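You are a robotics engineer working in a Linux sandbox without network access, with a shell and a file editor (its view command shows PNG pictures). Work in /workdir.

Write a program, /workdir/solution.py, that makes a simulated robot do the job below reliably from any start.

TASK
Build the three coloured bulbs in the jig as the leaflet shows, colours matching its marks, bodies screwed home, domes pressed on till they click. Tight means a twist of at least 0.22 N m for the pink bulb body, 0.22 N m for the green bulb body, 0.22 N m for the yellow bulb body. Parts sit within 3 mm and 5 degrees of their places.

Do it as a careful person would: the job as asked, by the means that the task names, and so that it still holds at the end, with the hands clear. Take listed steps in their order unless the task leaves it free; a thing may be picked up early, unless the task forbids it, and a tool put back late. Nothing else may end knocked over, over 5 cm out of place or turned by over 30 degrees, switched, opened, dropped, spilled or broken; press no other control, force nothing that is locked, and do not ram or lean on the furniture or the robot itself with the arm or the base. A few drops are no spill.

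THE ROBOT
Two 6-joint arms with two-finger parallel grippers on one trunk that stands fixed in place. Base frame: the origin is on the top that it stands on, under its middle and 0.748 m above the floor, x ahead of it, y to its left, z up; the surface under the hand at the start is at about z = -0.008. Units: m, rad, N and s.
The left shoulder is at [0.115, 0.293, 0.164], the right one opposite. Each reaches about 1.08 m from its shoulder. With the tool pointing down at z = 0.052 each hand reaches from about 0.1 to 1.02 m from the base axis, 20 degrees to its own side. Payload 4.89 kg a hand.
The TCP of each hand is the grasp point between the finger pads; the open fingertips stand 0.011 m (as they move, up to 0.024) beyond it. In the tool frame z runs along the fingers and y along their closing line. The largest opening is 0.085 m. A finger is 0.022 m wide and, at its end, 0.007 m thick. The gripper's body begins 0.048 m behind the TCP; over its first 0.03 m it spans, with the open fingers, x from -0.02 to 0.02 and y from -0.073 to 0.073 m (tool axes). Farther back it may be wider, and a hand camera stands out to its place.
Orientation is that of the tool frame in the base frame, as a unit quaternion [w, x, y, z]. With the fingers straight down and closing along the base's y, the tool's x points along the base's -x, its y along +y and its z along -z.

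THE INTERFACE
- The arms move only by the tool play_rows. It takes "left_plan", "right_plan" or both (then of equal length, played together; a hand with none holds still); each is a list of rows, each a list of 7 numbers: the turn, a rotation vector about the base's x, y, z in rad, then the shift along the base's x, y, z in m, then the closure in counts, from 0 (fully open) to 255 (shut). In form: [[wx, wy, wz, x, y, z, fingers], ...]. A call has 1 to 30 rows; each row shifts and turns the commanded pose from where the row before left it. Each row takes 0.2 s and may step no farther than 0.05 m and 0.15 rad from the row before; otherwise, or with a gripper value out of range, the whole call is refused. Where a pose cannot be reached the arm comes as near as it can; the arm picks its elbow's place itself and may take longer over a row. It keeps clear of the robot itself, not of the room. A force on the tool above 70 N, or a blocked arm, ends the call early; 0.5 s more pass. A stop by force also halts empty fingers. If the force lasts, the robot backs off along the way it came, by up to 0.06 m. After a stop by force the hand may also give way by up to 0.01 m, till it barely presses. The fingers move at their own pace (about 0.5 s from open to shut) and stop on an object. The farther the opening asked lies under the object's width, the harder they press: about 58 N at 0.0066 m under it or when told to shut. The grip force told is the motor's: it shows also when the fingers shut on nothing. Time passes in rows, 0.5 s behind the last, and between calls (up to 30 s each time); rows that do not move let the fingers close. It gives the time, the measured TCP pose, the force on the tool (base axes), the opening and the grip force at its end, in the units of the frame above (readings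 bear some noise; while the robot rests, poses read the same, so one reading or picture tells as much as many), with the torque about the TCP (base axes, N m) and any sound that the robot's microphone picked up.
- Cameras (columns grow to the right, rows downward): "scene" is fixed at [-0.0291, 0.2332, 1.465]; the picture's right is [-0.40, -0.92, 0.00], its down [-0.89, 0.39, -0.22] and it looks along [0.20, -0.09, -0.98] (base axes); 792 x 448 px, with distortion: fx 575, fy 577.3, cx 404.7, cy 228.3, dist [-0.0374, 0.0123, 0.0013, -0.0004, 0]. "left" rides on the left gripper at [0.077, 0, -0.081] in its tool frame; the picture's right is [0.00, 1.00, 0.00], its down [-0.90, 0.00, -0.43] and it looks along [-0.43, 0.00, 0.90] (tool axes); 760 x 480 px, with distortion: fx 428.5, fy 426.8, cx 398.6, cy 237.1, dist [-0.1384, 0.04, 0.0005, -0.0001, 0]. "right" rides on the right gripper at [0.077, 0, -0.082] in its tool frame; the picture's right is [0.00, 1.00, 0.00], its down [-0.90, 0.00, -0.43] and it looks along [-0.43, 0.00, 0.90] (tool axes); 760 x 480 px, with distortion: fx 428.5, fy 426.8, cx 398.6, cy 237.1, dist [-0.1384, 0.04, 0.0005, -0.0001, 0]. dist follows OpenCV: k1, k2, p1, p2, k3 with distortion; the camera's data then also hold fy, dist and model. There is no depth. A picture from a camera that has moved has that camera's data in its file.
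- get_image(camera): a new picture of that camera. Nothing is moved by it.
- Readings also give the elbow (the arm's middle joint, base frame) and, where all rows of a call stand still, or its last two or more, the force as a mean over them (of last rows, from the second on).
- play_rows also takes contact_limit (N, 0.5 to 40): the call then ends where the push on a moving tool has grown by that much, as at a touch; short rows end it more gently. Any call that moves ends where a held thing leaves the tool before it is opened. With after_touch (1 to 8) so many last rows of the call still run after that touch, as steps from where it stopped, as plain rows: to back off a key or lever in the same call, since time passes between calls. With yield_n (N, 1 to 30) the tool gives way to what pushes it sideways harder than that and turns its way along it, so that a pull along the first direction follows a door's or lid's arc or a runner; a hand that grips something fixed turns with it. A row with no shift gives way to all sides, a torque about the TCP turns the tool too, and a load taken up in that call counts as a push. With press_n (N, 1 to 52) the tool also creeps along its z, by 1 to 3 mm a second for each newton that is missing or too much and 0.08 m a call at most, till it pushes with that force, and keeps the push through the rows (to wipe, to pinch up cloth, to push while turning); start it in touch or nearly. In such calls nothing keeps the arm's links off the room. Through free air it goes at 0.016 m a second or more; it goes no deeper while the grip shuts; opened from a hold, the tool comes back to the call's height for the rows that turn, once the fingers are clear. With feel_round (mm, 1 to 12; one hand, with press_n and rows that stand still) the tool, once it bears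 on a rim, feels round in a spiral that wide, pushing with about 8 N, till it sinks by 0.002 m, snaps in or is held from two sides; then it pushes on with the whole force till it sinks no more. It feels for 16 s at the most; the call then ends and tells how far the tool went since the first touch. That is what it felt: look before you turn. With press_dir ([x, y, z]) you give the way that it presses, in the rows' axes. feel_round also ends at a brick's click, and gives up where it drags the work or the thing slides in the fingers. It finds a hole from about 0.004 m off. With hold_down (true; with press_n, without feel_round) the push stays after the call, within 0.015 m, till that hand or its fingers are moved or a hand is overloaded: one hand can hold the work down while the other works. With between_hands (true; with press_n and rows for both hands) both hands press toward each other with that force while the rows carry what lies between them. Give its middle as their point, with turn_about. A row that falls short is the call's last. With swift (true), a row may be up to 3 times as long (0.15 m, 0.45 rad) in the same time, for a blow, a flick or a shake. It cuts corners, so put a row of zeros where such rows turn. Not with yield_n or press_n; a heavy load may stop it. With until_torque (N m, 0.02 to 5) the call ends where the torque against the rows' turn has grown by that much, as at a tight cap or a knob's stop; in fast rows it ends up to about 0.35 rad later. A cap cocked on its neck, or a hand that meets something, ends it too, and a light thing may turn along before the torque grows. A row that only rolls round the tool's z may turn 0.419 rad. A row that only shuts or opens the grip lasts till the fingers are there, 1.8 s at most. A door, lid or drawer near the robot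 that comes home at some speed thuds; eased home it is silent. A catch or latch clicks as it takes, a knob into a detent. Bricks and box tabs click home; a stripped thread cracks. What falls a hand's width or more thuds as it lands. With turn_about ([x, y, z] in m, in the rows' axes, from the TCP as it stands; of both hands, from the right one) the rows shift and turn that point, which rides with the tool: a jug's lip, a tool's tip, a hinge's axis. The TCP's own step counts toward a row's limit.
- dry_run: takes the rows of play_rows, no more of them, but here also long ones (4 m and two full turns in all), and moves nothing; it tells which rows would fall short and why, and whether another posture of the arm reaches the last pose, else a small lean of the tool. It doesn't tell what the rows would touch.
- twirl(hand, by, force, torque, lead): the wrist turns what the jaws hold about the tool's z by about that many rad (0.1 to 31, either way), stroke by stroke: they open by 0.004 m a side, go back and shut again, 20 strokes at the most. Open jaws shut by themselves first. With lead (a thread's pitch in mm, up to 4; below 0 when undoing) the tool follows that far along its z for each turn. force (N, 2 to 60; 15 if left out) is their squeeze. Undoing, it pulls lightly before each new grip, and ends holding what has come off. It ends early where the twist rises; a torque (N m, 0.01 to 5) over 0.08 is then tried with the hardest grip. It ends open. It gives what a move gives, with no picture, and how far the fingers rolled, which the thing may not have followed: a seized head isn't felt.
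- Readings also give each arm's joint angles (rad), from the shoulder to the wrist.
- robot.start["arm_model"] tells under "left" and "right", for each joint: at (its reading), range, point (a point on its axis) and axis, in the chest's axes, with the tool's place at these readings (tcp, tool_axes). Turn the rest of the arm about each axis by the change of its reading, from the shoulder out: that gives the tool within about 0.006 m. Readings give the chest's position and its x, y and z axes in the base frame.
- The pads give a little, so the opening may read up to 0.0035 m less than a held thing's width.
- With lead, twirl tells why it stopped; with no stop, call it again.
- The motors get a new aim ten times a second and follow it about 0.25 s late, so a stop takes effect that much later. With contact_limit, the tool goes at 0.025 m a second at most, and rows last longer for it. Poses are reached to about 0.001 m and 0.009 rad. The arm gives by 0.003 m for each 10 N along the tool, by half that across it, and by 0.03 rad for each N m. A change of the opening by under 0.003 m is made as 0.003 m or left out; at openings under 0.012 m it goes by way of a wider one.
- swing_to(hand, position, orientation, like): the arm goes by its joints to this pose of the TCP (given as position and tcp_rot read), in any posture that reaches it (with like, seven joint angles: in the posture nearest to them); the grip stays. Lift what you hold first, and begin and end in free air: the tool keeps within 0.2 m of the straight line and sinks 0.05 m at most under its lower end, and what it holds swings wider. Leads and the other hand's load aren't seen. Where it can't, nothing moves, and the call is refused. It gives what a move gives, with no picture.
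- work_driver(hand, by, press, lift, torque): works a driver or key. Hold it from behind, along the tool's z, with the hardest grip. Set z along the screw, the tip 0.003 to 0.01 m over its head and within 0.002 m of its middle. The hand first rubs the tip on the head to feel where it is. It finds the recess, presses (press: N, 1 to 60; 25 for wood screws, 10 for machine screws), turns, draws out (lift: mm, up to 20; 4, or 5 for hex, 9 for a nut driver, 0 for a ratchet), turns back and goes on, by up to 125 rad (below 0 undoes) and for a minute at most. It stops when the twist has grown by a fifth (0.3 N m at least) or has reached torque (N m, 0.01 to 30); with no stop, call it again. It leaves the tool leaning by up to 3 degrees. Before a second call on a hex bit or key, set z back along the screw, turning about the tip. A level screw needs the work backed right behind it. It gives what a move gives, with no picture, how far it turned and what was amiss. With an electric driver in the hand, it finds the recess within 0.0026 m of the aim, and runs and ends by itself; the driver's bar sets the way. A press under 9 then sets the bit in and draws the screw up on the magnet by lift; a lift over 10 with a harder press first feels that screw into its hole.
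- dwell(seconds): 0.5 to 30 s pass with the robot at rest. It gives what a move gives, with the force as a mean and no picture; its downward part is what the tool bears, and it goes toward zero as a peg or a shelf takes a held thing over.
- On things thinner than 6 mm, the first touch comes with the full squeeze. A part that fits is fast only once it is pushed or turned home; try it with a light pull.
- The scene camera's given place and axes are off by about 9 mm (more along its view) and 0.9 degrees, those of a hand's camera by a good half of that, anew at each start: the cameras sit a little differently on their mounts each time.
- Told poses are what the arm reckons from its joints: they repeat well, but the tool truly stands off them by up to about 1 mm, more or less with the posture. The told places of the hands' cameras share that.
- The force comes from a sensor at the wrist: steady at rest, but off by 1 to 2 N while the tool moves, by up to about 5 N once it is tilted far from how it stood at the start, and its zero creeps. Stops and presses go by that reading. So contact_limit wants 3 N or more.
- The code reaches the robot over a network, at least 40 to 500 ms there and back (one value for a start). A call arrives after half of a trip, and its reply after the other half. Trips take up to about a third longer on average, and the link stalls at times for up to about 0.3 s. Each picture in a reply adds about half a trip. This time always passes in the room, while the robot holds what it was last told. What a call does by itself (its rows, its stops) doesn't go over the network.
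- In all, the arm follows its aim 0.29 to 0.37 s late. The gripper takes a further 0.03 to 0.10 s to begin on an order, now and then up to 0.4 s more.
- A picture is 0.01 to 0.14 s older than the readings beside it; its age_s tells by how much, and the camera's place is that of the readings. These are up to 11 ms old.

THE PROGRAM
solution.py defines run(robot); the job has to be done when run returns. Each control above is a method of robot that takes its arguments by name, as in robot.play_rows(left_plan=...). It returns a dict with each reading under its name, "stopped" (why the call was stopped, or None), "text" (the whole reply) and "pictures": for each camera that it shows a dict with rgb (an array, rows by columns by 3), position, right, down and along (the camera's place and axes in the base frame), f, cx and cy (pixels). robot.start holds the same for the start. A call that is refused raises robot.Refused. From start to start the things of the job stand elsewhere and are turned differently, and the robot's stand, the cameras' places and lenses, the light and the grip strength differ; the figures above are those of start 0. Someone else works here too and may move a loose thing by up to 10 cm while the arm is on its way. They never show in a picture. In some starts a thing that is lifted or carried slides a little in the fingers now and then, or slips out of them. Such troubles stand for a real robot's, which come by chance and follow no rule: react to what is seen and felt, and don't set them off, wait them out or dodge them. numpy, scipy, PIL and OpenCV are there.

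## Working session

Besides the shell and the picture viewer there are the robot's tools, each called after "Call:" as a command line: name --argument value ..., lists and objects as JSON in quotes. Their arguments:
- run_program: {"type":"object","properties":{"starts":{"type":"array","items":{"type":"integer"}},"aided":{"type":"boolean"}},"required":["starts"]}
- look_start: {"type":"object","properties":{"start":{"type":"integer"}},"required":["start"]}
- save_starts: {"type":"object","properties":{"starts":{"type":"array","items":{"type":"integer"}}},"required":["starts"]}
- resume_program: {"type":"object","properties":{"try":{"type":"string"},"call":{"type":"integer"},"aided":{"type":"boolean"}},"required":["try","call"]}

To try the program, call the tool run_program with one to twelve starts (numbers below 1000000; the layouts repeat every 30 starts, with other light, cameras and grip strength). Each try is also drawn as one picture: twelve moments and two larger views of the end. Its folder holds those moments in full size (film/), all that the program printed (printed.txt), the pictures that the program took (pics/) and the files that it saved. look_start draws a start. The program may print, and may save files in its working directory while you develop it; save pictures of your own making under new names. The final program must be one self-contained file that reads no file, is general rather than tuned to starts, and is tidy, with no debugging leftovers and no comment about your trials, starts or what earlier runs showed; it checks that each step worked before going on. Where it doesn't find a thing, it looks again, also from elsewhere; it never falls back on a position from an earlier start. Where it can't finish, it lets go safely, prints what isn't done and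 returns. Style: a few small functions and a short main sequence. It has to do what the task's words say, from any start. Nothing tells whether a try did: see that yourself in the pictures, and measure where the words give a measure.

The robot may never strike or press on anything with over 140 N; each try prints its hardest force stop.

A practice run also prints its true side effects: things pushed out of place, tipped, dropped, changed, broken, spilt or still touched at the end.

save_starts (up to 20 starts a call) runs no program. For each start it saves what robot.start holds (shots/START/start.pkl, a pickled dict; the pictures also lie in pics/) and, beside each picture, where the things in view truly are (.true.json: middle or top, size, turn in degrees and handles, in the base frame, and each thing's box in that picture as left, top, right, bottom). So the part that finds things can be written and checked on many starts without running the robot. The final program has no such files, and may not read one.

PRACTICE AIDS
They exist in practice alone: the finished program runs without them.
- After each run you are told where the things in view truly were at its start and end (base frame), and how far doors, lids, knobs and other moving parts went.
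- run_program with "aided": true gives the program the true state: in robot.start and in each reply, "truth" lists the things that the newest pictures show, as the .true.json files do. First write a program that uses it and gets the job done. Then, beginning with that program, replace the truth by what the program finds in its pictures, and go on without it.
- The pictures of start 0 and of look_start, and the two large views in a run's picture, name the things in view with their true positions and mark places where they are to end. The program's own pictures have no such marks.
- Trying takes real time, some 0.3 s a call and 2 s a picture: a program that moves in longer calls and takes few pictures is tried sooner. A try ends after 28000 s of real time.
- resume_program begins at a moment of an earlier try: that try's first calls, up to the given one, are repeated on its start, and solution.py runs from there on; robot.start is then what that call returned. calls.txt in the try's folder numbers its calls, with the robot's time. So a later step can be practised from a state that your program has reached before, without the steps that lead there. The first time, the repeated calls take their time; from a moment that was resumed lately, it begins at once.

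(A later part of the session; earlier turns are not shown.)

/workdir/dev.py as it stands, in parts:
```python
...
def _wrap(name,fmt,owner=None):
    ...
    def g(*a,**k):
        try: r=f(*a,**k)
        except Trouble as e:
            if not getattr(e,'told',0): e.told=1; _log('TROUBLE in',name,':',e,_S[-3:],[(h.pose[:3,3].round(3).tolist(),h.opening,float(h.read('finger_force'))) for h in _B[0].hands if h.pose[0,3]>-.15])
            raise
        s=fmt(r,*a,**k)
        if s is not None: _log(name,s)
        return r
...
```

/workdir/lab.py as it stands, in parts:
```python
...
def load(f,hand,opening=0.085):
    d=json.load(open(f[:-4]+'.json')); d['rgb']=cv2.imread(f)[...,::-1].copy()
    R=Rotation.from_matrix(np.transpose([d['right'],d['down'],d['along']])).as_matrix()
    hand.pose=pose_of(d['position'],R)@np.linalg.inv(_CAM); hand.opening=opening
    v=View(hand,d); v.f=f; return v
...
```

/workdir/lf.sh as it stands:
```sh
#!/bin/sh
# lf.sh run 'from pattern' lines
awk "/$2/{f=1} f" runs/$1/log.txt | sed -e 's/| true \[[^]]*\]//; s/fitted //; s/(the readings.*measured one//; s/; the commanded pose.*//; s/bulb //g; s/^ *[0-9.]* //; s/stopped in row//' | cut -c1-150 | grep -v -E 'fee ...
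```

Call:
run_program --starts '[60,68,72,73,76,78,79,85]' --aided true

```text
start 60: the program ran to its end; ended at 1775 s after 1608 calls; force stops 0; side effects: none; picture: runs/030_start60/film.png
truly, at the start (base frame, m): bulb driver middle [0.189, 0.095, 0.019], turned -157.0 degrees; heat sink middle [0.372, 0.377, 0.0], turned 58.0 degrees; pink light disc middle [0.19, -0.172, -0.002], turned 16.0 degrees; bulb driver middle [0.333, 0.45, 0.019], turned 172.0 degrees; heat sink middle [0.51, -0.003, 0.0], turned -33.0 degrees; green light disc middle [0.307, -0.219, -0.002], turned 131.0 degrees; bulb driver middle [0.093, 0.117, 0.019], turned 167.0 degrees; heat sink middle [0.157, 0.311, 0.0], turned -154.0 degrees; yellow light disc middle [0.199, -0.325, -0.002], turned 7.0 degrees; pink bulb body middle [0.386, 0.06, 0.029], turned -84.0 degrees; pink bulb dome middle [0.49, -0.204, 0.013], turned 168.0 degrees; green bulb body middle [0.158, 0.029, 0.023], turned 157.0 degrees; green bulb dome middle [0.035, -0.179, 0.013], turned 176.0 degrees; yellow bulb body middle [0.492, 0.239, 0.023], turned -120.0 degrees; yellow bulb dome middle [0.414, -0.158, 0.013], turned -77.0 degrees; leaflet middle [0.661, -0.085, 0.125], turned -102.0 degrees
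truly, at the end (base frame, m): heat sink middle [0.372, 0.377, 0.0], turned 58.0 degrees; bulb driver middle [0.347, -0.061, 0.002], turned -1.0 degrees; yellow light disc middle [0.199, -0.325, -0.002], turned 7.0 degrees; pink bulb body middle [0.306, 0.142, 0.045], turned 96.0 degrees; pink bulb dome middle [0.306, 0.142, 0.097], turned -148.0 degrees; green bulb body middle [0.286, 0.044, 0.045], turned -64.0 degrees; green bulb dome middle [0.286, 0.044, 0.097], turned 30.0 degrees; yellow bulb body middle [0.266, -0.054, 0.045], turned 16.0 degrees; yellow bulb dome middle [0.41, -0.36, 0.013], turned 178.0 degrees
Trying again: dropped green bulb body.
Trying again: dropped bulb driver.
Giving up the yellow bulb: no hand can get at the bulb driver.
Trying again: dropped heat sink.
Trying again: something lies under the heat sink.
Trying again: the heat sink is not where it was.
Trying again: dropped green light disc.
Trying again: something lies under the green light disc.
Trying again: dropped green bulb dome.
Trying again: something lies under the green bulb dome.
Not done: the yellow bulb's bulb driver, the yellow bulb's heat sink, the yellow bulb's light disc, the yellow bulb's bulb dome.
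END leaflet moved 0.0 [5, 5, 1] cpu 189 wall 1592 MB 242

start 68: the program ran to its end; ended at 2538 s after 1913 calls; force stops 0; side effects: none; picture: runs/030_start68/film.png
truly, at the start (base frame, m): bulb driver middle [0.381, 0.032, 0.02], turned 82.0 degrees; heat sink middle [0.481, 0.066, 0.001], turned -133.0 degrees; pink light disc middle [0.14, -0.558, 0.0], turned -152.0 degrees; bulb driver middle [0.185, -0.046, 0.02], turned -175.0 degrees; heat sink middle [0.075, 0.091, 0.001], turned -98.0 degrees; green light disc middle [0.197, -0.343, 0.0], turned -143.0 degrees; bulb driver middle [0.129, 0.135, 0.02], turned 18.0 degrees; heat sink middle [0.178, 0.305, 0.001], turned 90.0 degrees; yellow light disc middle [0.405, -0.547, 0.0], turned 172.0 degrees; pink bulb body middle [0.515, -0.183, 0.025], turned 175.0 degrees; pink bulb dome middle [0.204, -0.474, 0.015], turned -153.0 degrees; green bulb body middle [0.169, -0.24, 0.025], turned -98.0 degrees; green bulb dome middle [0.358, -0.435, 0.015], turned 67.0 degrees; yellow bulb body middle [0.244, 0.098, 0.025], turned -134.0 degrees; yellow bulb dome middle [0.459, -0.373, 0.015], turned -68.0 degrees; leaflet middle [0.702, -0.113, 0.126], turned -93.0 degrees
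truly, at the end (base frame, m): bulb driver middle [0.292, -0.186, 0.032], turned 6.0 degrees; heat sink middle [0.178, 0.305, 0.001], turned 90.0 degrees; yellow light disc middle [0.405, -0.547, 0.0], turned 172.0 degrees; pink bulb dome middle [0.306, -0.037, 0.099], turned 108.0 degrees; green bulb body middle [0.305, -0.137, 0.047], turned 97.0 degrees; green bulb dome middle [0.305, -0.137, 0.099], turned 127.0 degrees; yellow bulb body middle [0.305, -0.237, 0.047], turned 31.0 degrees; yellow bulb dome middle [0.459, -0.373, 0.015], turned -68.0 degrees
Trying again: dropped pink bulb body.
Trying again: dropped bulb driver.
Giving up the yellow bulb: no bulb driver is to be found for the yellow bulb.
Trying again: dropped heat sink.
Trying again: dropped pink light disc.
Trying again: dropped pink bulb dome.
Trying again: something lies under the pink bulb dome.
Not done: the yellow bulb's bulb driver, the yellow bulb's heat sink, the yellow bulb's light disc, the yellow bulb's bulb dome.
END leaflet moved 0.0 [5, 5, 1] cpu 281 wall 1987 MB 334

start 72: the program ran to its end; ended at 1948 s after 1479 calls; force stops 0; side effects: none; picture: runs/030_start72/film.png
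truly, at the start (base frame, m): bulb driver middle [0.426, 0.206, 0.02], turned 33.0 degrees; heat sink middle [0.627, 0.208, 0.001], turned -156.0 degrees; pink light disc middle [0.172, -0.202, 0.0], turned -58.0 degrees; bulb driver middle [0.499, 0.068, 0.02], turned 159.0 degrees; heat sink middle [0.285, 0.425, 0.001], turned -117.0 degrees; green light disc middle [0.27, -0.159, 0.0], turned -61.0 degrees; bulb driver middle [0.125, 0.189, 0.02], turned -173.0 degrees; heat sink middle [0.413, 0.337, 0.001], turned -65.0 degrees; yellow light disc middle [0.203, -0.376, 0.0], turned 39.0 degrees; pink bulb body middle [0.178, 0.123, 0.025], turned -150.0 degrees; pink bulb dome middle [0.095, -0.118, 0.015], turned -29.0 degrees; green bulb body middle [0.381, -0.149, 0.025], turned 26.0 degrees; green bulb dome middle [0.108, -0.288, 0.015], turned -18.0 degrees; yellow bulb body middle [0.315, 0.304, 0.025], turned -51.0 degrees; yellow bulb dome middle [0.165, 0.003, 0.015], turned 153.0 degrees; leaflet middle [0.639, -0.073, 0.126], turned -100.0 degrees
truly, at the end (base frame, m): heat sink middle [0.285, 0.425, 0.001], turned -117.0 degrees; bulb driver middle [0.268, 0.02, 0.015], turned -166.0 degrees; yellow light disc middle [0.203, -0.376, 0.0], turned 39.0 degrees; pink bulb body middle [0.316, 0.159, 0.047], turned -128.0 degrees; pink bulb dome middle [0.316, 0.159, 0.099], turned -29.0 degrees; green bulb body middle [0.295, 0.061, 0.047], turned -124.0 degrees; green bulb dome middle [0.295, 0.061, 0.099], turned 27.0 degrees; yellow bulb body middle [0.274, -0.037, 0.047], turned 84.0 degrees; yellow bulb dome middle [0.379, -0.18, 0.015], turned 153.0 degrees
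Trying again: dropped pink bulb body.
Trying again: dropped bulb driver.
Trying again: the fingers touched something beside the bulb driver.
Trying again: the fingers touched something beside the bulb driver.
Trying again: the fingers touched something beside the bulb driver.
Giving up the yellow bulb: no hand can get at the bulb driver.
Trying again: dropped heat sink.
Trying again: dropped pink light disc.
Not done: the yellow bulb's bulb driver, the yellow bulb's heat sink, the yellow bulb's light disc, the yellow bulb's bulb dome.
END leaflet moved 0.0 [5, 5, 1] cpu 204 wall 1585 MB 271

start 73: the program ran to its end; ended at 2810 s after 2218 calls; force stops 0; side effects: none; picture: runs/030_start73/film.png
truly, at the start (base frame, m): bulb driver middle [0.371, 0.247, 0.02], turned 131.0 degrees; heat sink middle [0.179, 0.32, 0.001], turned -163.0 degrees; pink light disc middle [0.295, -0.192, 0.0], turned 34.0 degrees; bulb driver middle [0.158, 0.002, 0.02], turned 78.0 degrees; heat sink middle [0.132, 0.104, 0.001], turned 104.0 degrees; green light disc middle [0.164, -0.284, 0.0], turned 125.0 degrees; bulb driver middle [0.397, 0.353, 0.02], turned -128.0 degrees; heat sink middle [0.077, 0.292, 0.001], turned -97.0 degrees; yellow light disc middle [0.496, -0.318, 0.0], turned -51.0 degrees; pink bulb body middle [0.043, 0.139, 0.025], turned -87.0 degrees; pink bulb dome middle [0.196, -0.419, 0.015], turned 27.0 degrees; green bulb body middle [0.215, 0.217, 0.025], turned -19.0 degrees; green bulb dome middle [0.48, 0.039, 0.015], turned -173.0 degrees; yellow bulb body middle [0.406, 0.15, 0.025], turned 50.0 degrees; yellow bulb dome middle [0.427, -0.162, 0.015], turned 85.0 degrees; leaflet middle [0.656, 0.018, 0.126], turned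 -76.0 degrees
truly, at the end (base frame, m): yellow bulb dome middle [0.278, -0.069, 0.099], turned -29.0 degrees
Trying again: dropped yellow bulb body.
Trying again: dropped bulb driver.
Trying again: dropped heat sink.
Trying again: dropped green light disc.
Trying again: the pink bulb dome does not click.
Trying again: the pink bulb dome does not click.
Trying again: the pink bulb dome does not click.
Trying again: the pink bulb dome does not click.
Trying again: the pink bulb dome does not click.
Trying again: the pink bulb dome does not click.
Trying again: the pink bulb dome does not click.
Trying again: the pink bulb dome does not click.
Trying again: the pink bulb dome does not click.
Giving up the pink bulb: the bulb dome could not be put on the pink bulb.
Trying again: dropped yellow bulb dome.
Not done: the pink bulb's bulb dome.
END leaflet moved 0.0 [4, 5, 5] cpu 191 wall 2302 MB 234

start 76: the program ran to its end; ended at 1896 s after 1457 calls; force stops 0; side effects: none; picture: runs/030_start76/film.png
truly, at the start (base frame, m): bulb driver middle [0.233, 0.003, 0.02], turned -14.0 degrees; heat sink middle [0.263, 0.194, 0.001], turned -91.0 degrees; bulb driver middle [0.398, 0.235, 0.02], turned -113.0 degrees; heat sink middle [0.475, 0.073, 0.001], turned 162.0 degrees; green light disc middle [0.188, -0.168, 0.0], turned 172.0 degrees; bulb driver middle [0.548, 0.228, 0.02], turned -23.0 degrees; heat sink middle [0.503, 0.154, 0.001], turned -157.0 degrees; yellow light disc middle [0.209, -0.47, 0.0], turned 144.0 degrees; pink bulb body middle [0.409, -0.312, 0.025], turned 164.0 degrees; pink bulb dome middle [0.32, -0.316, 0.015], turned -101.0 degrees; green bulb body middle [0.346, -0.199, 0.025], turned 110.0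 degrees; green bulb dome middle [0.329, -0.494, 0.015], turned 40.0 degrees; yellow bulb body middle [0.15, -0.045, 0.025], turned -1.0 degrees; yellow bulb dome middle [0.219, -0.261, 0.015], turned -33.0 degrees; leaflet middle [0.653, -0.173, 0.126], turned -85.0 degrees; flex spool middle [0.668, -0.687, 0.024], turned -54.0 degrees
truly, at the end (base frame, m): yellow bulb body middle [0.289, -0.175, 0.047], turned 163.0 degrees; yellow bulb dome middle [0.289, -0.175, 0.099], turned -42.0 degrees
Trying again: dropped pink bulb body.
Trying again: dropped bulb driver.
Trying again: dropped heat sink.
Trying again: dropped yellow light disc.
Trying again: dropped yellow bulb dome.
All three bulbs are built.
END leaflet moved 0.0 [5, 5, 5] cpu 97 wall 1462 MB 295

start 78: the program ran to its end; ended at 1881 s after 1583 calls; force stops 0; side effects: none; picture: runs/030_start78/film.png
truly, at the start (base frame, m): bulb driver middle [0.546, 0.378, 0.023], turned 97.0 degrees; heat sink middle [0.355, 0.305, 0.004], turned -106.0 degrees; pink light disc middle [0.395, -0.349, 0.002], turned -51.0 degrees; bulb driver middle [0.487, 0.331, 0.023], turned -115.0 degrees; heat sink middle [0.407, 0.205, 0.004], turned -13.0 degrees; green light disc middle [0.325, -0.217, 0.002], turned 92.0 degrees; bulb driver middle [0.39, 0.425, 0.023], turned -73.0 degrees; heat sink middle [0.433, 0.319, 0.004], turned -95.0 degrees; yellow light disc middle [0.125, 0.011, 0.002], turned 131.0 degrees; pink bulb body middle [0.516, -0.216, 0.027], turned 76.0 degrees; pink bulb dome middle [0.199, -0.212, 0.017], turned -163.0 degrees; green bulb body middle [0.432, -0.152, 0.027], turned -15.0 degrees; green bulb dome middle [0.122, -0.125, 0.017],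 turned 88.0 degrees; yellow bulb body middle [0.214, 0.195, 0.027], turned 29.0 degrees; yellow bulb dome middle [0.083, -0.277, 0.017], turned 123.0 degrees; leaflet middle [0.675, 0.042, 0.129], turned -108.0 degrees
truly, at the end (base frame, m): bulb driver middle [0.302, -0.026, 0.074], turned 147.0 degrees; heat sink middle [0.318, 0.083, 0.082], turned -117.0 degrees; green light disc middle [0.318, 0.083, 0.095], turned 122.0 degrees; heat sink middle [0.433, 0.319, 0.004], turned -95.0 degrees; yellow light disc middle [0.125, 0.011, 0.002], turned 131.0 degrees; pink bulb body middle [0.334, 0.182, 0.049], turned -59.0 degrees; pink bulb dome middle [0.334, 0.182, 0.101], turned 153.0 degrees; green bulb body middle [0.318, 0.083, 0.049], turned -166.0 degrees; green bulb dome middle [0.318, 0.083, 0.101], turned 72.0 degrees; yellow bulb body middle [0.303, -0.016, 0.049], turned 116.0 degrees; yellow bulb dome middle [0.083, -0.277, 0.017], turned 123.0 degrees
Trying again: dropped yellow bulb body.
Trying again: the yellow bulb body is not where it was.
Trying again: dropped bulb driver.
Giving up the yellow bulb: no bulb driver is to be found for the yellow bulb.
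Trying again: dropped heat sink.
Trying again: dropped pink bulb dome.
Trying again: the green bulb dome is not where it was.
Not done: the yellow bulb's bulb driver, the yellow bulb's heat sink, the yellow bulb's light disc, the yellow bulb's bulb dome.
END leaflet moved 0.0 [5, 5, 1] cpu 110 wall 1470 MB 258

start 79: the program ran to its end; ended at 2254 s after 1713 calls; force stops 0; side effects: none; picture: runs/030_start79/film.png
truly, at the start (base frame, m): bulb driver middle [0.118, 0.111, 0.02], turned -28.0 degrees; heat sink middle [0.253, 0.258, 0.001], turned -113.0 degrees; pink light disc middle [0.272, -0.334, -0.001], turned 55.0 degrees; bulb driver middle [0.272, 0.454, 0.02], turned 143.0 degrees; heat sink middle [0.457, 0.287, 0.001], turned -89.0 degrees; green light disc middle [0.086, 0.054, -0.001], turned 28.0 degrees; bulb driver middle [0.198, 0.151, 0.02], turned -86.0 degrees; heat sink middle [0.355, 0.337, 0.001], turned 141.0 degrees; pink bulb body middle [0.458, 0.209, 0.024], turned 177.0 degrees; pink bulb dome middle [0.424, -0.272, 0.014], turned -31.0 degrees; green bulb body middle [0.175, 0.012, 0.024], turned 159.0 degrees; green bulb dome middle [0.359, -0.378, 0.014], turned -27.0 degrees; yellow bulb body middle [0.401, 0.442, 0.024], turned 30.0 degrees; yellow bulb dome middle [0.285, -0.191, 0.014], turned 119.0 degrees; leaflet middle [0.627, -0.028, 0.126], turned -93.0 degrees
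truly, at the end (base frame, m): bulb driver middle [0.284, 0.037, 0.068], turned -13.0 degrees; bulb driver middle [0.283, -0.062, 0.068], turned 4.0 degrees; heat sink middle [0.285, 0.038, 0.079], turned -134.0 degrees; green light disc middle [0.284, 0.038, 0.092], turned 27.0 degrees; heat sink middle [0.283, -0.062, 0.079], turned -161.0 degrees; yellow light disc middle [0.283, -0.062, 0.092], turned -7.0 degrees; pink bulb body middle [0.286, 0.138, 0.046], turned -18.0 degrees; pink bulb dome middle [0.286, 0.138, 0.098], turned -13.0 degrees; green bulb body middle [0.284, 0.038, 0.046], turned -35.0 degrees; green bulb dome middle [0.284, 0.038, 0.098], turned 31.0 degrees; yellow bulb body middle [0.283, -0.062, 0.046], turned -164.0 degrees; yellow bulb dome middle [0.283, -0.062, 0.098], turned 135.0 degrees
Trying again: dropped yellow bulb body.
Trying again: dropped bulb driver.
Trying again: dropped heat sink.
Trying again: dropped pink light disc.
Trying again: dropped pink bulb dome.
All three bulbs are built.
END leaflet moved 0.0 [5, 5, 5] cpu 156 wall 1781 MB 234

start 85: the program ran to its end; ended at 3240 s after 2159 calls; force stops 0; side effects: none; picture: runs/030_start85/film.png
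truly, at the start (base frame, m): bulb driver middle [0.333, 0.243, 0.021], turned 116.0 degrees; heat sink middle [0.528, 0.094, 0.002], turned 146.0 degrees; pink light disc middle [0.496, -0.366, 0.001], turned -160.0 degrees; bulb driver middle [0.246, 0.227, 0.021], turned 108.0 degrees; heat sink middle [0.201, 0.43, 0.002], turned 36.0 degrees; green light disc middle [0.2, 0.032, 0.001], turned 15.0 degrees; bulb driver middle [0.38, 0.275, 0.021], turned -117.0 degrees; heat sink middle [0.426, 0.371, 0.002], turned 60.0 degrees; yellow light disc middle [0.55, -0.216, 0.001], turned -149.0 degrees; pink bulb body middle [0.309, 0.316, 0.026], turned 119.0 degrees; pink bulb dome middle [0.45, -0.174, 0.016], turned 31.0 degrees; green bulb body middle [0.469, 0.233, 0.026], turned -172.0 degrees; green bulb dome middle [0.236, -0.264, 0.016], turned -141.0 degrees; yellow bulb body middle [0.404, 0.045, 0.026], turned -31.0 degrees; yellow bulb dome middle [0.114, -0.073, 0.016], turned -65.0 degrees; leaflet middle [0.675, 0.053, 0.127], turned -99.0 degrees
truly, at the end (base frame, m): bulb driver middle [0.328, 0.135, 0.073], turned 79.0 degrees; heat sink middle [0.325, 0.032, 0.08], turned 131.0 degrees; pink light disc middle [0.496, -0.366, 0.001], turned -160.0 degrees; bulb driver middle [0.326, 0.032, 0.069], turned 77.0 degrees; heat sink middle [0.201, 0.43, 0.002], turned 36.0 degrees; green light disc middle [0.326, 0.032, 0.094], turned 19.0 degrees; bulb driver middle [0.314, -0.067, 0.069], turned 77.0 degrees; heat sink middle [0.313, -0.067, 0.08], turned -1.0 degrees; yellow light disc middle [0.313, -0.067, 0.094], turned -134.0 degrees; pink bulb body middle [0.337, 0.131, 0.048], turned -91.0 degrees; pink bulb dome middle [0.45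, -0.174, 0.016], turned 31.0 degrees; green bulb body middle [0.325, 0.032, 0.048], turned -99.0 degrees; green bulb dome middle [0.325, 0.032, 0.1], turned 90.0 degrees; yellow bulb body middle [0.313, -0.067, 0.048], turned 119.0 degrees; yellow bulb dome middle [0.313, -0.067, 0.1], turned -94.0 degrees
Trying again: dropped green bulb body.
Trying again: dropped bulb driver.
Trying again: the bulb driver does not go in.
Trying again: the bulb driver does not go in.
Trying again: the bulb driver does not go in.
Trying again: the bulb driver does not go in.
Trying again: the bulb driver does not go in.
Trying again: the bulb driver does not go in.
Trying again: the bulb driver does not go in.
Trying again: the bulb driver does not go in.
Trying again: the bulb driver does not go in.
Giving up the pink bulb: the bulb driver could not be put on the pink bulb.
Trying again: dropped green light disc.
Trying again: dropped green bulb dome.
Not done: the pink bulb's bulb driver, the pink bulb's heat sink, the pink bulb's light disc, the pink bulb's bulb dome.
END leaflet moved 0.0 [1, 5, 5] cpu 223 wall 2512 MB 249
```

```bash
cd /workdir; grep -E "TROUBLE.*(slipped|not in the fingers|turned in)" runs/*/log.txt | sed -e 's/runs\///; s/\/log.txt: *[0-9.]*//; s/TROUBLE in//' | cut -c1-150; ./lf.sh 030_start73 'plan_grasp ==== pink bulb dome' 24; grep -E "check_built" runs/030_start73/log.txt | sed -e 's/.*check_built//' | head -13 | cut -c1-140
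```

```text
017_start22 c415  check_load : the pink bulb dome is not in the fingers as it should be ['0.38', '0.44', '0.44'] [([0.379, -0.508, 0.041], 0.0522, 7.9
017_start22 c483  check_load : the yellow bulb dome is not in the fingers as it should be ['0.27', '0.25', '0.46'] [([0.38, -0.568, 0.043], 0.0514, 7.
019_start31 c99  check_load : the pink bulb body is not in the fingers as it should be [] [([0.38, 0.273, 0.079], 0.054, 67.0)]
022_start24 c522  insert : the pink bulb dome slipped out of the right hand [] [([0.364, -0.287, 0.121], 0.0508, 0.3)]
023_start33 c1090  insert : the pink bulb dome has turned in the fingers [] [([0.297, 0.172, 0.148], 0.0558, 14.3)]
023_start33 c1139  insert : the pink bulb dome has turned in the fingers [] [([0.294, 0.174, 0.148], 0.0541, 11.5)]
023_start33 c1252  insert : the pink bulb dome has turned in the fingers [] [([0.301, 0.161, 0.147], 0.0541, 11.1)]
023_start35 c864  insert : the pink bulb dome has turned in the fingers [] [([0.316, 0.12, 0.143], 0.055, 20.1)]
023_start39 c1099  insert : the pink bulb dome has turned in the fingers [] [([0.313, 0.028, 0.145], 0.0515, 4.2)]
023_start39 c1135  insert : the pink bulb dome slipped out of the left hand [] [([0.31, 0.015, 0.136], 0.0521, 3.4)]
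023_start52 c1042  insert : the green bulb dome has turned in the fingers [] [([0.327, -0.168, 0.148], 0.054, 19.6)]
023_start52 c1076  insert : the green bulb dome slipped out of the right hand [] [([0.316, -0.174, 0.139], 0.0535, 9.5)]
023_start52 c1106  insert : the green bulb dome has turned in the fingers [] [([0.326, -0.168, 0.147], 0.0532, 11.3)]
023_start52 c1152  insert : the green bulb dome has turned in the fingers [] [([0.326, -0.182, 0.149], 0.054, 19.2)]
023_start57 c893  check_load : the bulb driver is not in the fingers as it should be ['0.25', '0.25', '0.23'] [([0.177, 0.023, 0.052], 0.0196, 84.0)]
027_start35 c247  check_load : the pink bulb body is not in the fingers as it should be ['0.11', '0.14', '0.14'] [([0.17, 0.0, 0.086], 0.0541, 50.7)]
027_start57 c1272  feel : the pink light disc slipped out of the left hand [] [([0.08, 0.019, 0.05], 0.0293, 0.5)]
027_start57 c1498  feel : the pink bulb dome slipped out of the right hand [] [([0.55, -0.295, 0.05], 0.052, 0.6)]
028_start45 c869  feel : the pink light disc slipped out of the right hand [] [([0.361, -0.505, 0.046], 0.0073, 0.1)]
c1268 plan_grasp ==== pink dome [ 0.196 -0.419  0.015] right tilt 27 open 0.077
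c1276 confirm pink dome sc 0.90 d [-0.8, -0.1, 0.0] lean 0.0  tilt 0 err [-0.6, -0.3, -0.1]
c1281 confirm pink dome sc 0.89 d [0.3, 0.2, 0.0] lean 0.0  tilt 0 err [-0.3, -0.2, -0.1]
c1285 close_on 0.0531 7.3
c1289 check_load pink dome sc 0.83 0.85 0.85 lean 0.2 0.0531 7.4  tilt 0 err [-0.4, 0.2, -0.0]
c1295 check_load pink dome sc 0.84 0.84 0.85 lean 0.2 0.0531 7.0  tilt 1 err [-0.5, 0.1, 0.8]
c1301 feel True off [-0.4, 0.4, 2.2] F [1.5 0.7 0.5]
c1305 plan_grasp ==== pink dome [ 0.38  -0.33   0.015] right tilt 0 open 0.077
c1311 confirm pink dome sc 0.90 d [0.6, 0.2, 0.0] lean 0.0  tilt 0 err [0.6, 0.2, -0.1]
c1316 confirm pink dome sc 0.90 d [-0.0, 0.1, 0.0] lean 0.0  tilt 0 err [0.5, 0.3, -0.1]
c1320 close_on 0.0531 12.3
c1327 check_load pink dome sc 0.82 0.81 0.82 lean 0.2 0.0531 12.0  tilt 0 err [-0.2, 0.4, 0.4]
c1327 seat_of pink body sc 0.83 d [0.3, -0.6, -0.0] lean 0.0  tilt 0 err [0.2, -0.6, -0.5]
c1333 feel True off [0.0, 0.1, 6.2] F [0.3 1.1 1.1]
c1338 check_built pink dome sc 0.88 d [0.6, 0.1, 0.9] lean 0.1  tilt 0 err [0.5, 1.1, -0.5]
c1344 feel True off [-0.1, 0.5, 6.8] F [0.3 0.7 1.3]
c1368 TROUBLE in press_home : the pink dome does not click [] [([0.238, 0.127, 0.167], 0.0847, 0.1)]
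c1386 find_parts pink dome 
c1398 plan_grasp ==== pink dome [0.238 0.127 0.1  ] left tilt 4 open 0.077
c1411 confirm pink dome sc 0.70 d [-0.4, 0.1, -0.0] lean 3.9  tilt 0 err [0.0, -0.3, 1.1]
c1416 confirm pink dome sc 0.64 d [0.6, -0.3, -0.0] lean 3.9  tilt 0 err [0.6, -0.6, 1.1]
c1420 close_on 0.0568 35.6
c1425 check_built pink dome sc 0.86 d [1.0, 0.1, 0.0] lean 0.2  tilt 0 err [0.9, 0.0, -0.3]
c1431 feel True off [0.8, -0.3, 5.8] F [-0.1 -1.   0. ]
 pink bulb body sc 0.79 d [-0.1, 0.8, 0.0] lean 0.1 | true [0.238, 0.127, 0.047] tilt 0 err [-0.1, 0.0, -0.5]
 green bulb body sc 0.87 d [0.3, 0.4, 0.0] lean 0.1 | true [0.258, 0.029, 0.047] tilt 0 err [0.5, -0.3, -0.5]
 yellow bulb body sc 0.84 d [-0.4, 0.2, 0.0] lean 0.2 | true [0.278, -0.069, 0.047] tilt 0 err [-0.0, -0.4, -0.5]
 bulb driver sc 0.83 d [-0.2, -0.4, 0.2] lean 0.1 | true [0.238, 0.127, 0.068] tilt 0 err [-0.3, -0.4, 0.5]
 bulb driver sc 0.83 d [0.3, -0.5, 0.3] lean 0.2 | true [0.258, 0.028, 0.068] tilt 0 err [0.8, 0.2, 0.6]
 bulb driver sc 0.84 d [0.4, 0.1, 0.4] lean 0.2 | true [0.279, -0.069, 0.068] tilt 0 err [-0.5, -0.3, 0.7]
 heat sink sc 0.58 d [0.8, 0.1, 0.2] lean 0.9 | true [0.238, 0.127, 0.079] tilt 0 err [0.7, 0.1, 0.6]
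 heat sink sc 0.70 d [0.0, -0.1, -0.3] lean 0.2 | true [0.258, 0.029, 0.079] tilt 0 err [0.5, -0.4, 0.0]
 heat sink sc 0.66 d [0.5, 0.1, -0.4] lean 0.1 | true [0.278, -0.07, 0.079] tilt 0 err [0.6, 0.7, -0.0]
 pink light disc sc 0.82 d [0.1, -0.9, -0.2] lean 0.2 | true [0.238, 0.126, 0.093] tilt 0 err [0.0, 0.0, -0.3]
 green light disc sc 0.89 d [-0.1, -0.9, -0.4] lean 0.2 | true [0.258, 0.028, 0.093] tilt 0 err [0.4, -0.1, -0.5]
 yellow light disc sc 0.86 d [0.4, -0.2, -0.5] lean 0.1 | true [0.279, -0.07, 0.093] tilt 0 err [-0.5, 0.4, -0.7]
 pink bulb dome sc 0.88 d [0.6, 0.1, 0.9] lean 0.1 | true [0.238, 0.126, 0.1] tilt 0 err [0.5, 1.1, -0.5]
```

```bash
cd /workdir && python - <<'EOF'
import pickle,numpy as np
V=pickle.load(open('/workdir/runs/030_start73/views.pkl','rb'))
last=None
for v in V:
    if v['n']>1330:
        s=[(t['name'][:11],t['centre'],t['tilt'],t['yaw'],t['foot_top_z']) for t in v['truth'] if t['name'] in('pink bulb dome',)]
        if s and s!=last: print(v['n'],s); last=s
print([(t['name'],t['centre'],t['foot_top_z']) for t in V[-1]['truth'] if 'dome' in t['name'] or 'body' in t['name']])
EOF
grep -E "HEARD|feel True" runs/030_start73/log.txt | awk '$1>1600' | cut -c1-100 | head -24; sed -n '1344,1368p' runs/030_start73/calls.txt | grep play | tr '\n' ' '
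```

```text
1338 [('pink bulb d', [0.238, 0.126, 0.1], 0, 88.0, [0.079, 0.122])]
1372 [('pink bulb d', [0.238, 0.127, 0.099], 0, 88.0, [0.078, 0.12])]
[('pink bulb body', [0.238, 0.127, 0.047], [0.016, 0.078]), ('pink bulb dome', [0.238, 0.127, 0.099], [0.078, 0.12]), ('green bulb body', [0.258, 0.029, 0.047], [0.016, 0.078]), ('green bulb dome', [0.258, 0.029, 0.099], [0.078, 0.12]), ('yellow bulb body', [0.278, -0.069, 0.047], [0.016, 0.078]), ('yellow bulb dome', [0.278, -0.069, 0.099], [0.078, 0.12])]
 1613.7 c1301 feel True off [-0.4, 0.4, 2.2] F [1.5 0.7 0.5]
 1659.2 c1333 feel True off [0.0, 0.1, 6.2] F [0.3 1.1 1.1]
 1670.7 c1344 feel True off [-0.1, 0.5, 6.8] F [0.3 0.7 1.3]
 1794.7 c1431 feel True off [0.8, -0.3, 5.8] F [-0.1 -1.   0. ]
 1886.0 c1501 feel True off [0.1, -0.1, 6.3] F [ 0.3 -0.9  0.6]
 1973.5 c1571 feel True off [0.4, -0.1, 6.0] F [ 0.4 -0.8  0.5]
 2059.6 c1641 feel True off [-0.4, -0.2, 6.0] F [ 0.5 -0.6  0.4]
 2147.3 c1711 feel True off [-0.3, -0.0, 6.0] F [-0.1 -0.5  0.3]
 2239.8 c1781 feel True off [-0.4, 0.4, 6.1] F [ 0.2 -0.6 -0.1]
 2328.0 c1851 feel True off [0.2, 0.7, 5.7] F [ 0.   0.2 -0.2]
 2416.3 c1923 feel True off [0.2, -0.2, 6.2] F [0.2 0.1 0.1]
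 2527.8 c2002 feel True off [-0.0, -0.2, 5.6] F [0.2 0.1 0. ]
 2539.3 c2013 feel True off [0.6, -0.3, 6.5] F [ 0.1 -0.2  0.8]
 2550.9 c2027 HEARD heard: snap 4
 2600.4 c2064 HEARD heard: thud 1
 2708.8 c2141 feel True off [0.5, 0.1, 2.0] F [ 0.3 -0.3  0.1]
 2768.9 c2183 feel True off [0.0, 0.0, 6.0] F [2.1 0.2 2.1]
 2780.5 c2194 feel True off [-0.1, -0.4, 6.5] F [ 2.5 -0.4  1.4]
 2790.2 c2206 HEARD heard: snap 4
1344 1670.7 s play_rows 1346 1672.7 s play_rows 1348 1674.6 s play_rows 1350 1676.5 s play_rows 1352 1678.5 s play_rows 1354 1680.5 s play_rows 1356 1682.4 s play_rows 1358 1684.4 s play_rows 1360 1686.3 s play_rows 1362 1688.2 s play_rows 1364 1691.2 s play_rows 1366 1693.1 s play_rows 1368 1695.0 s play_rows 
```

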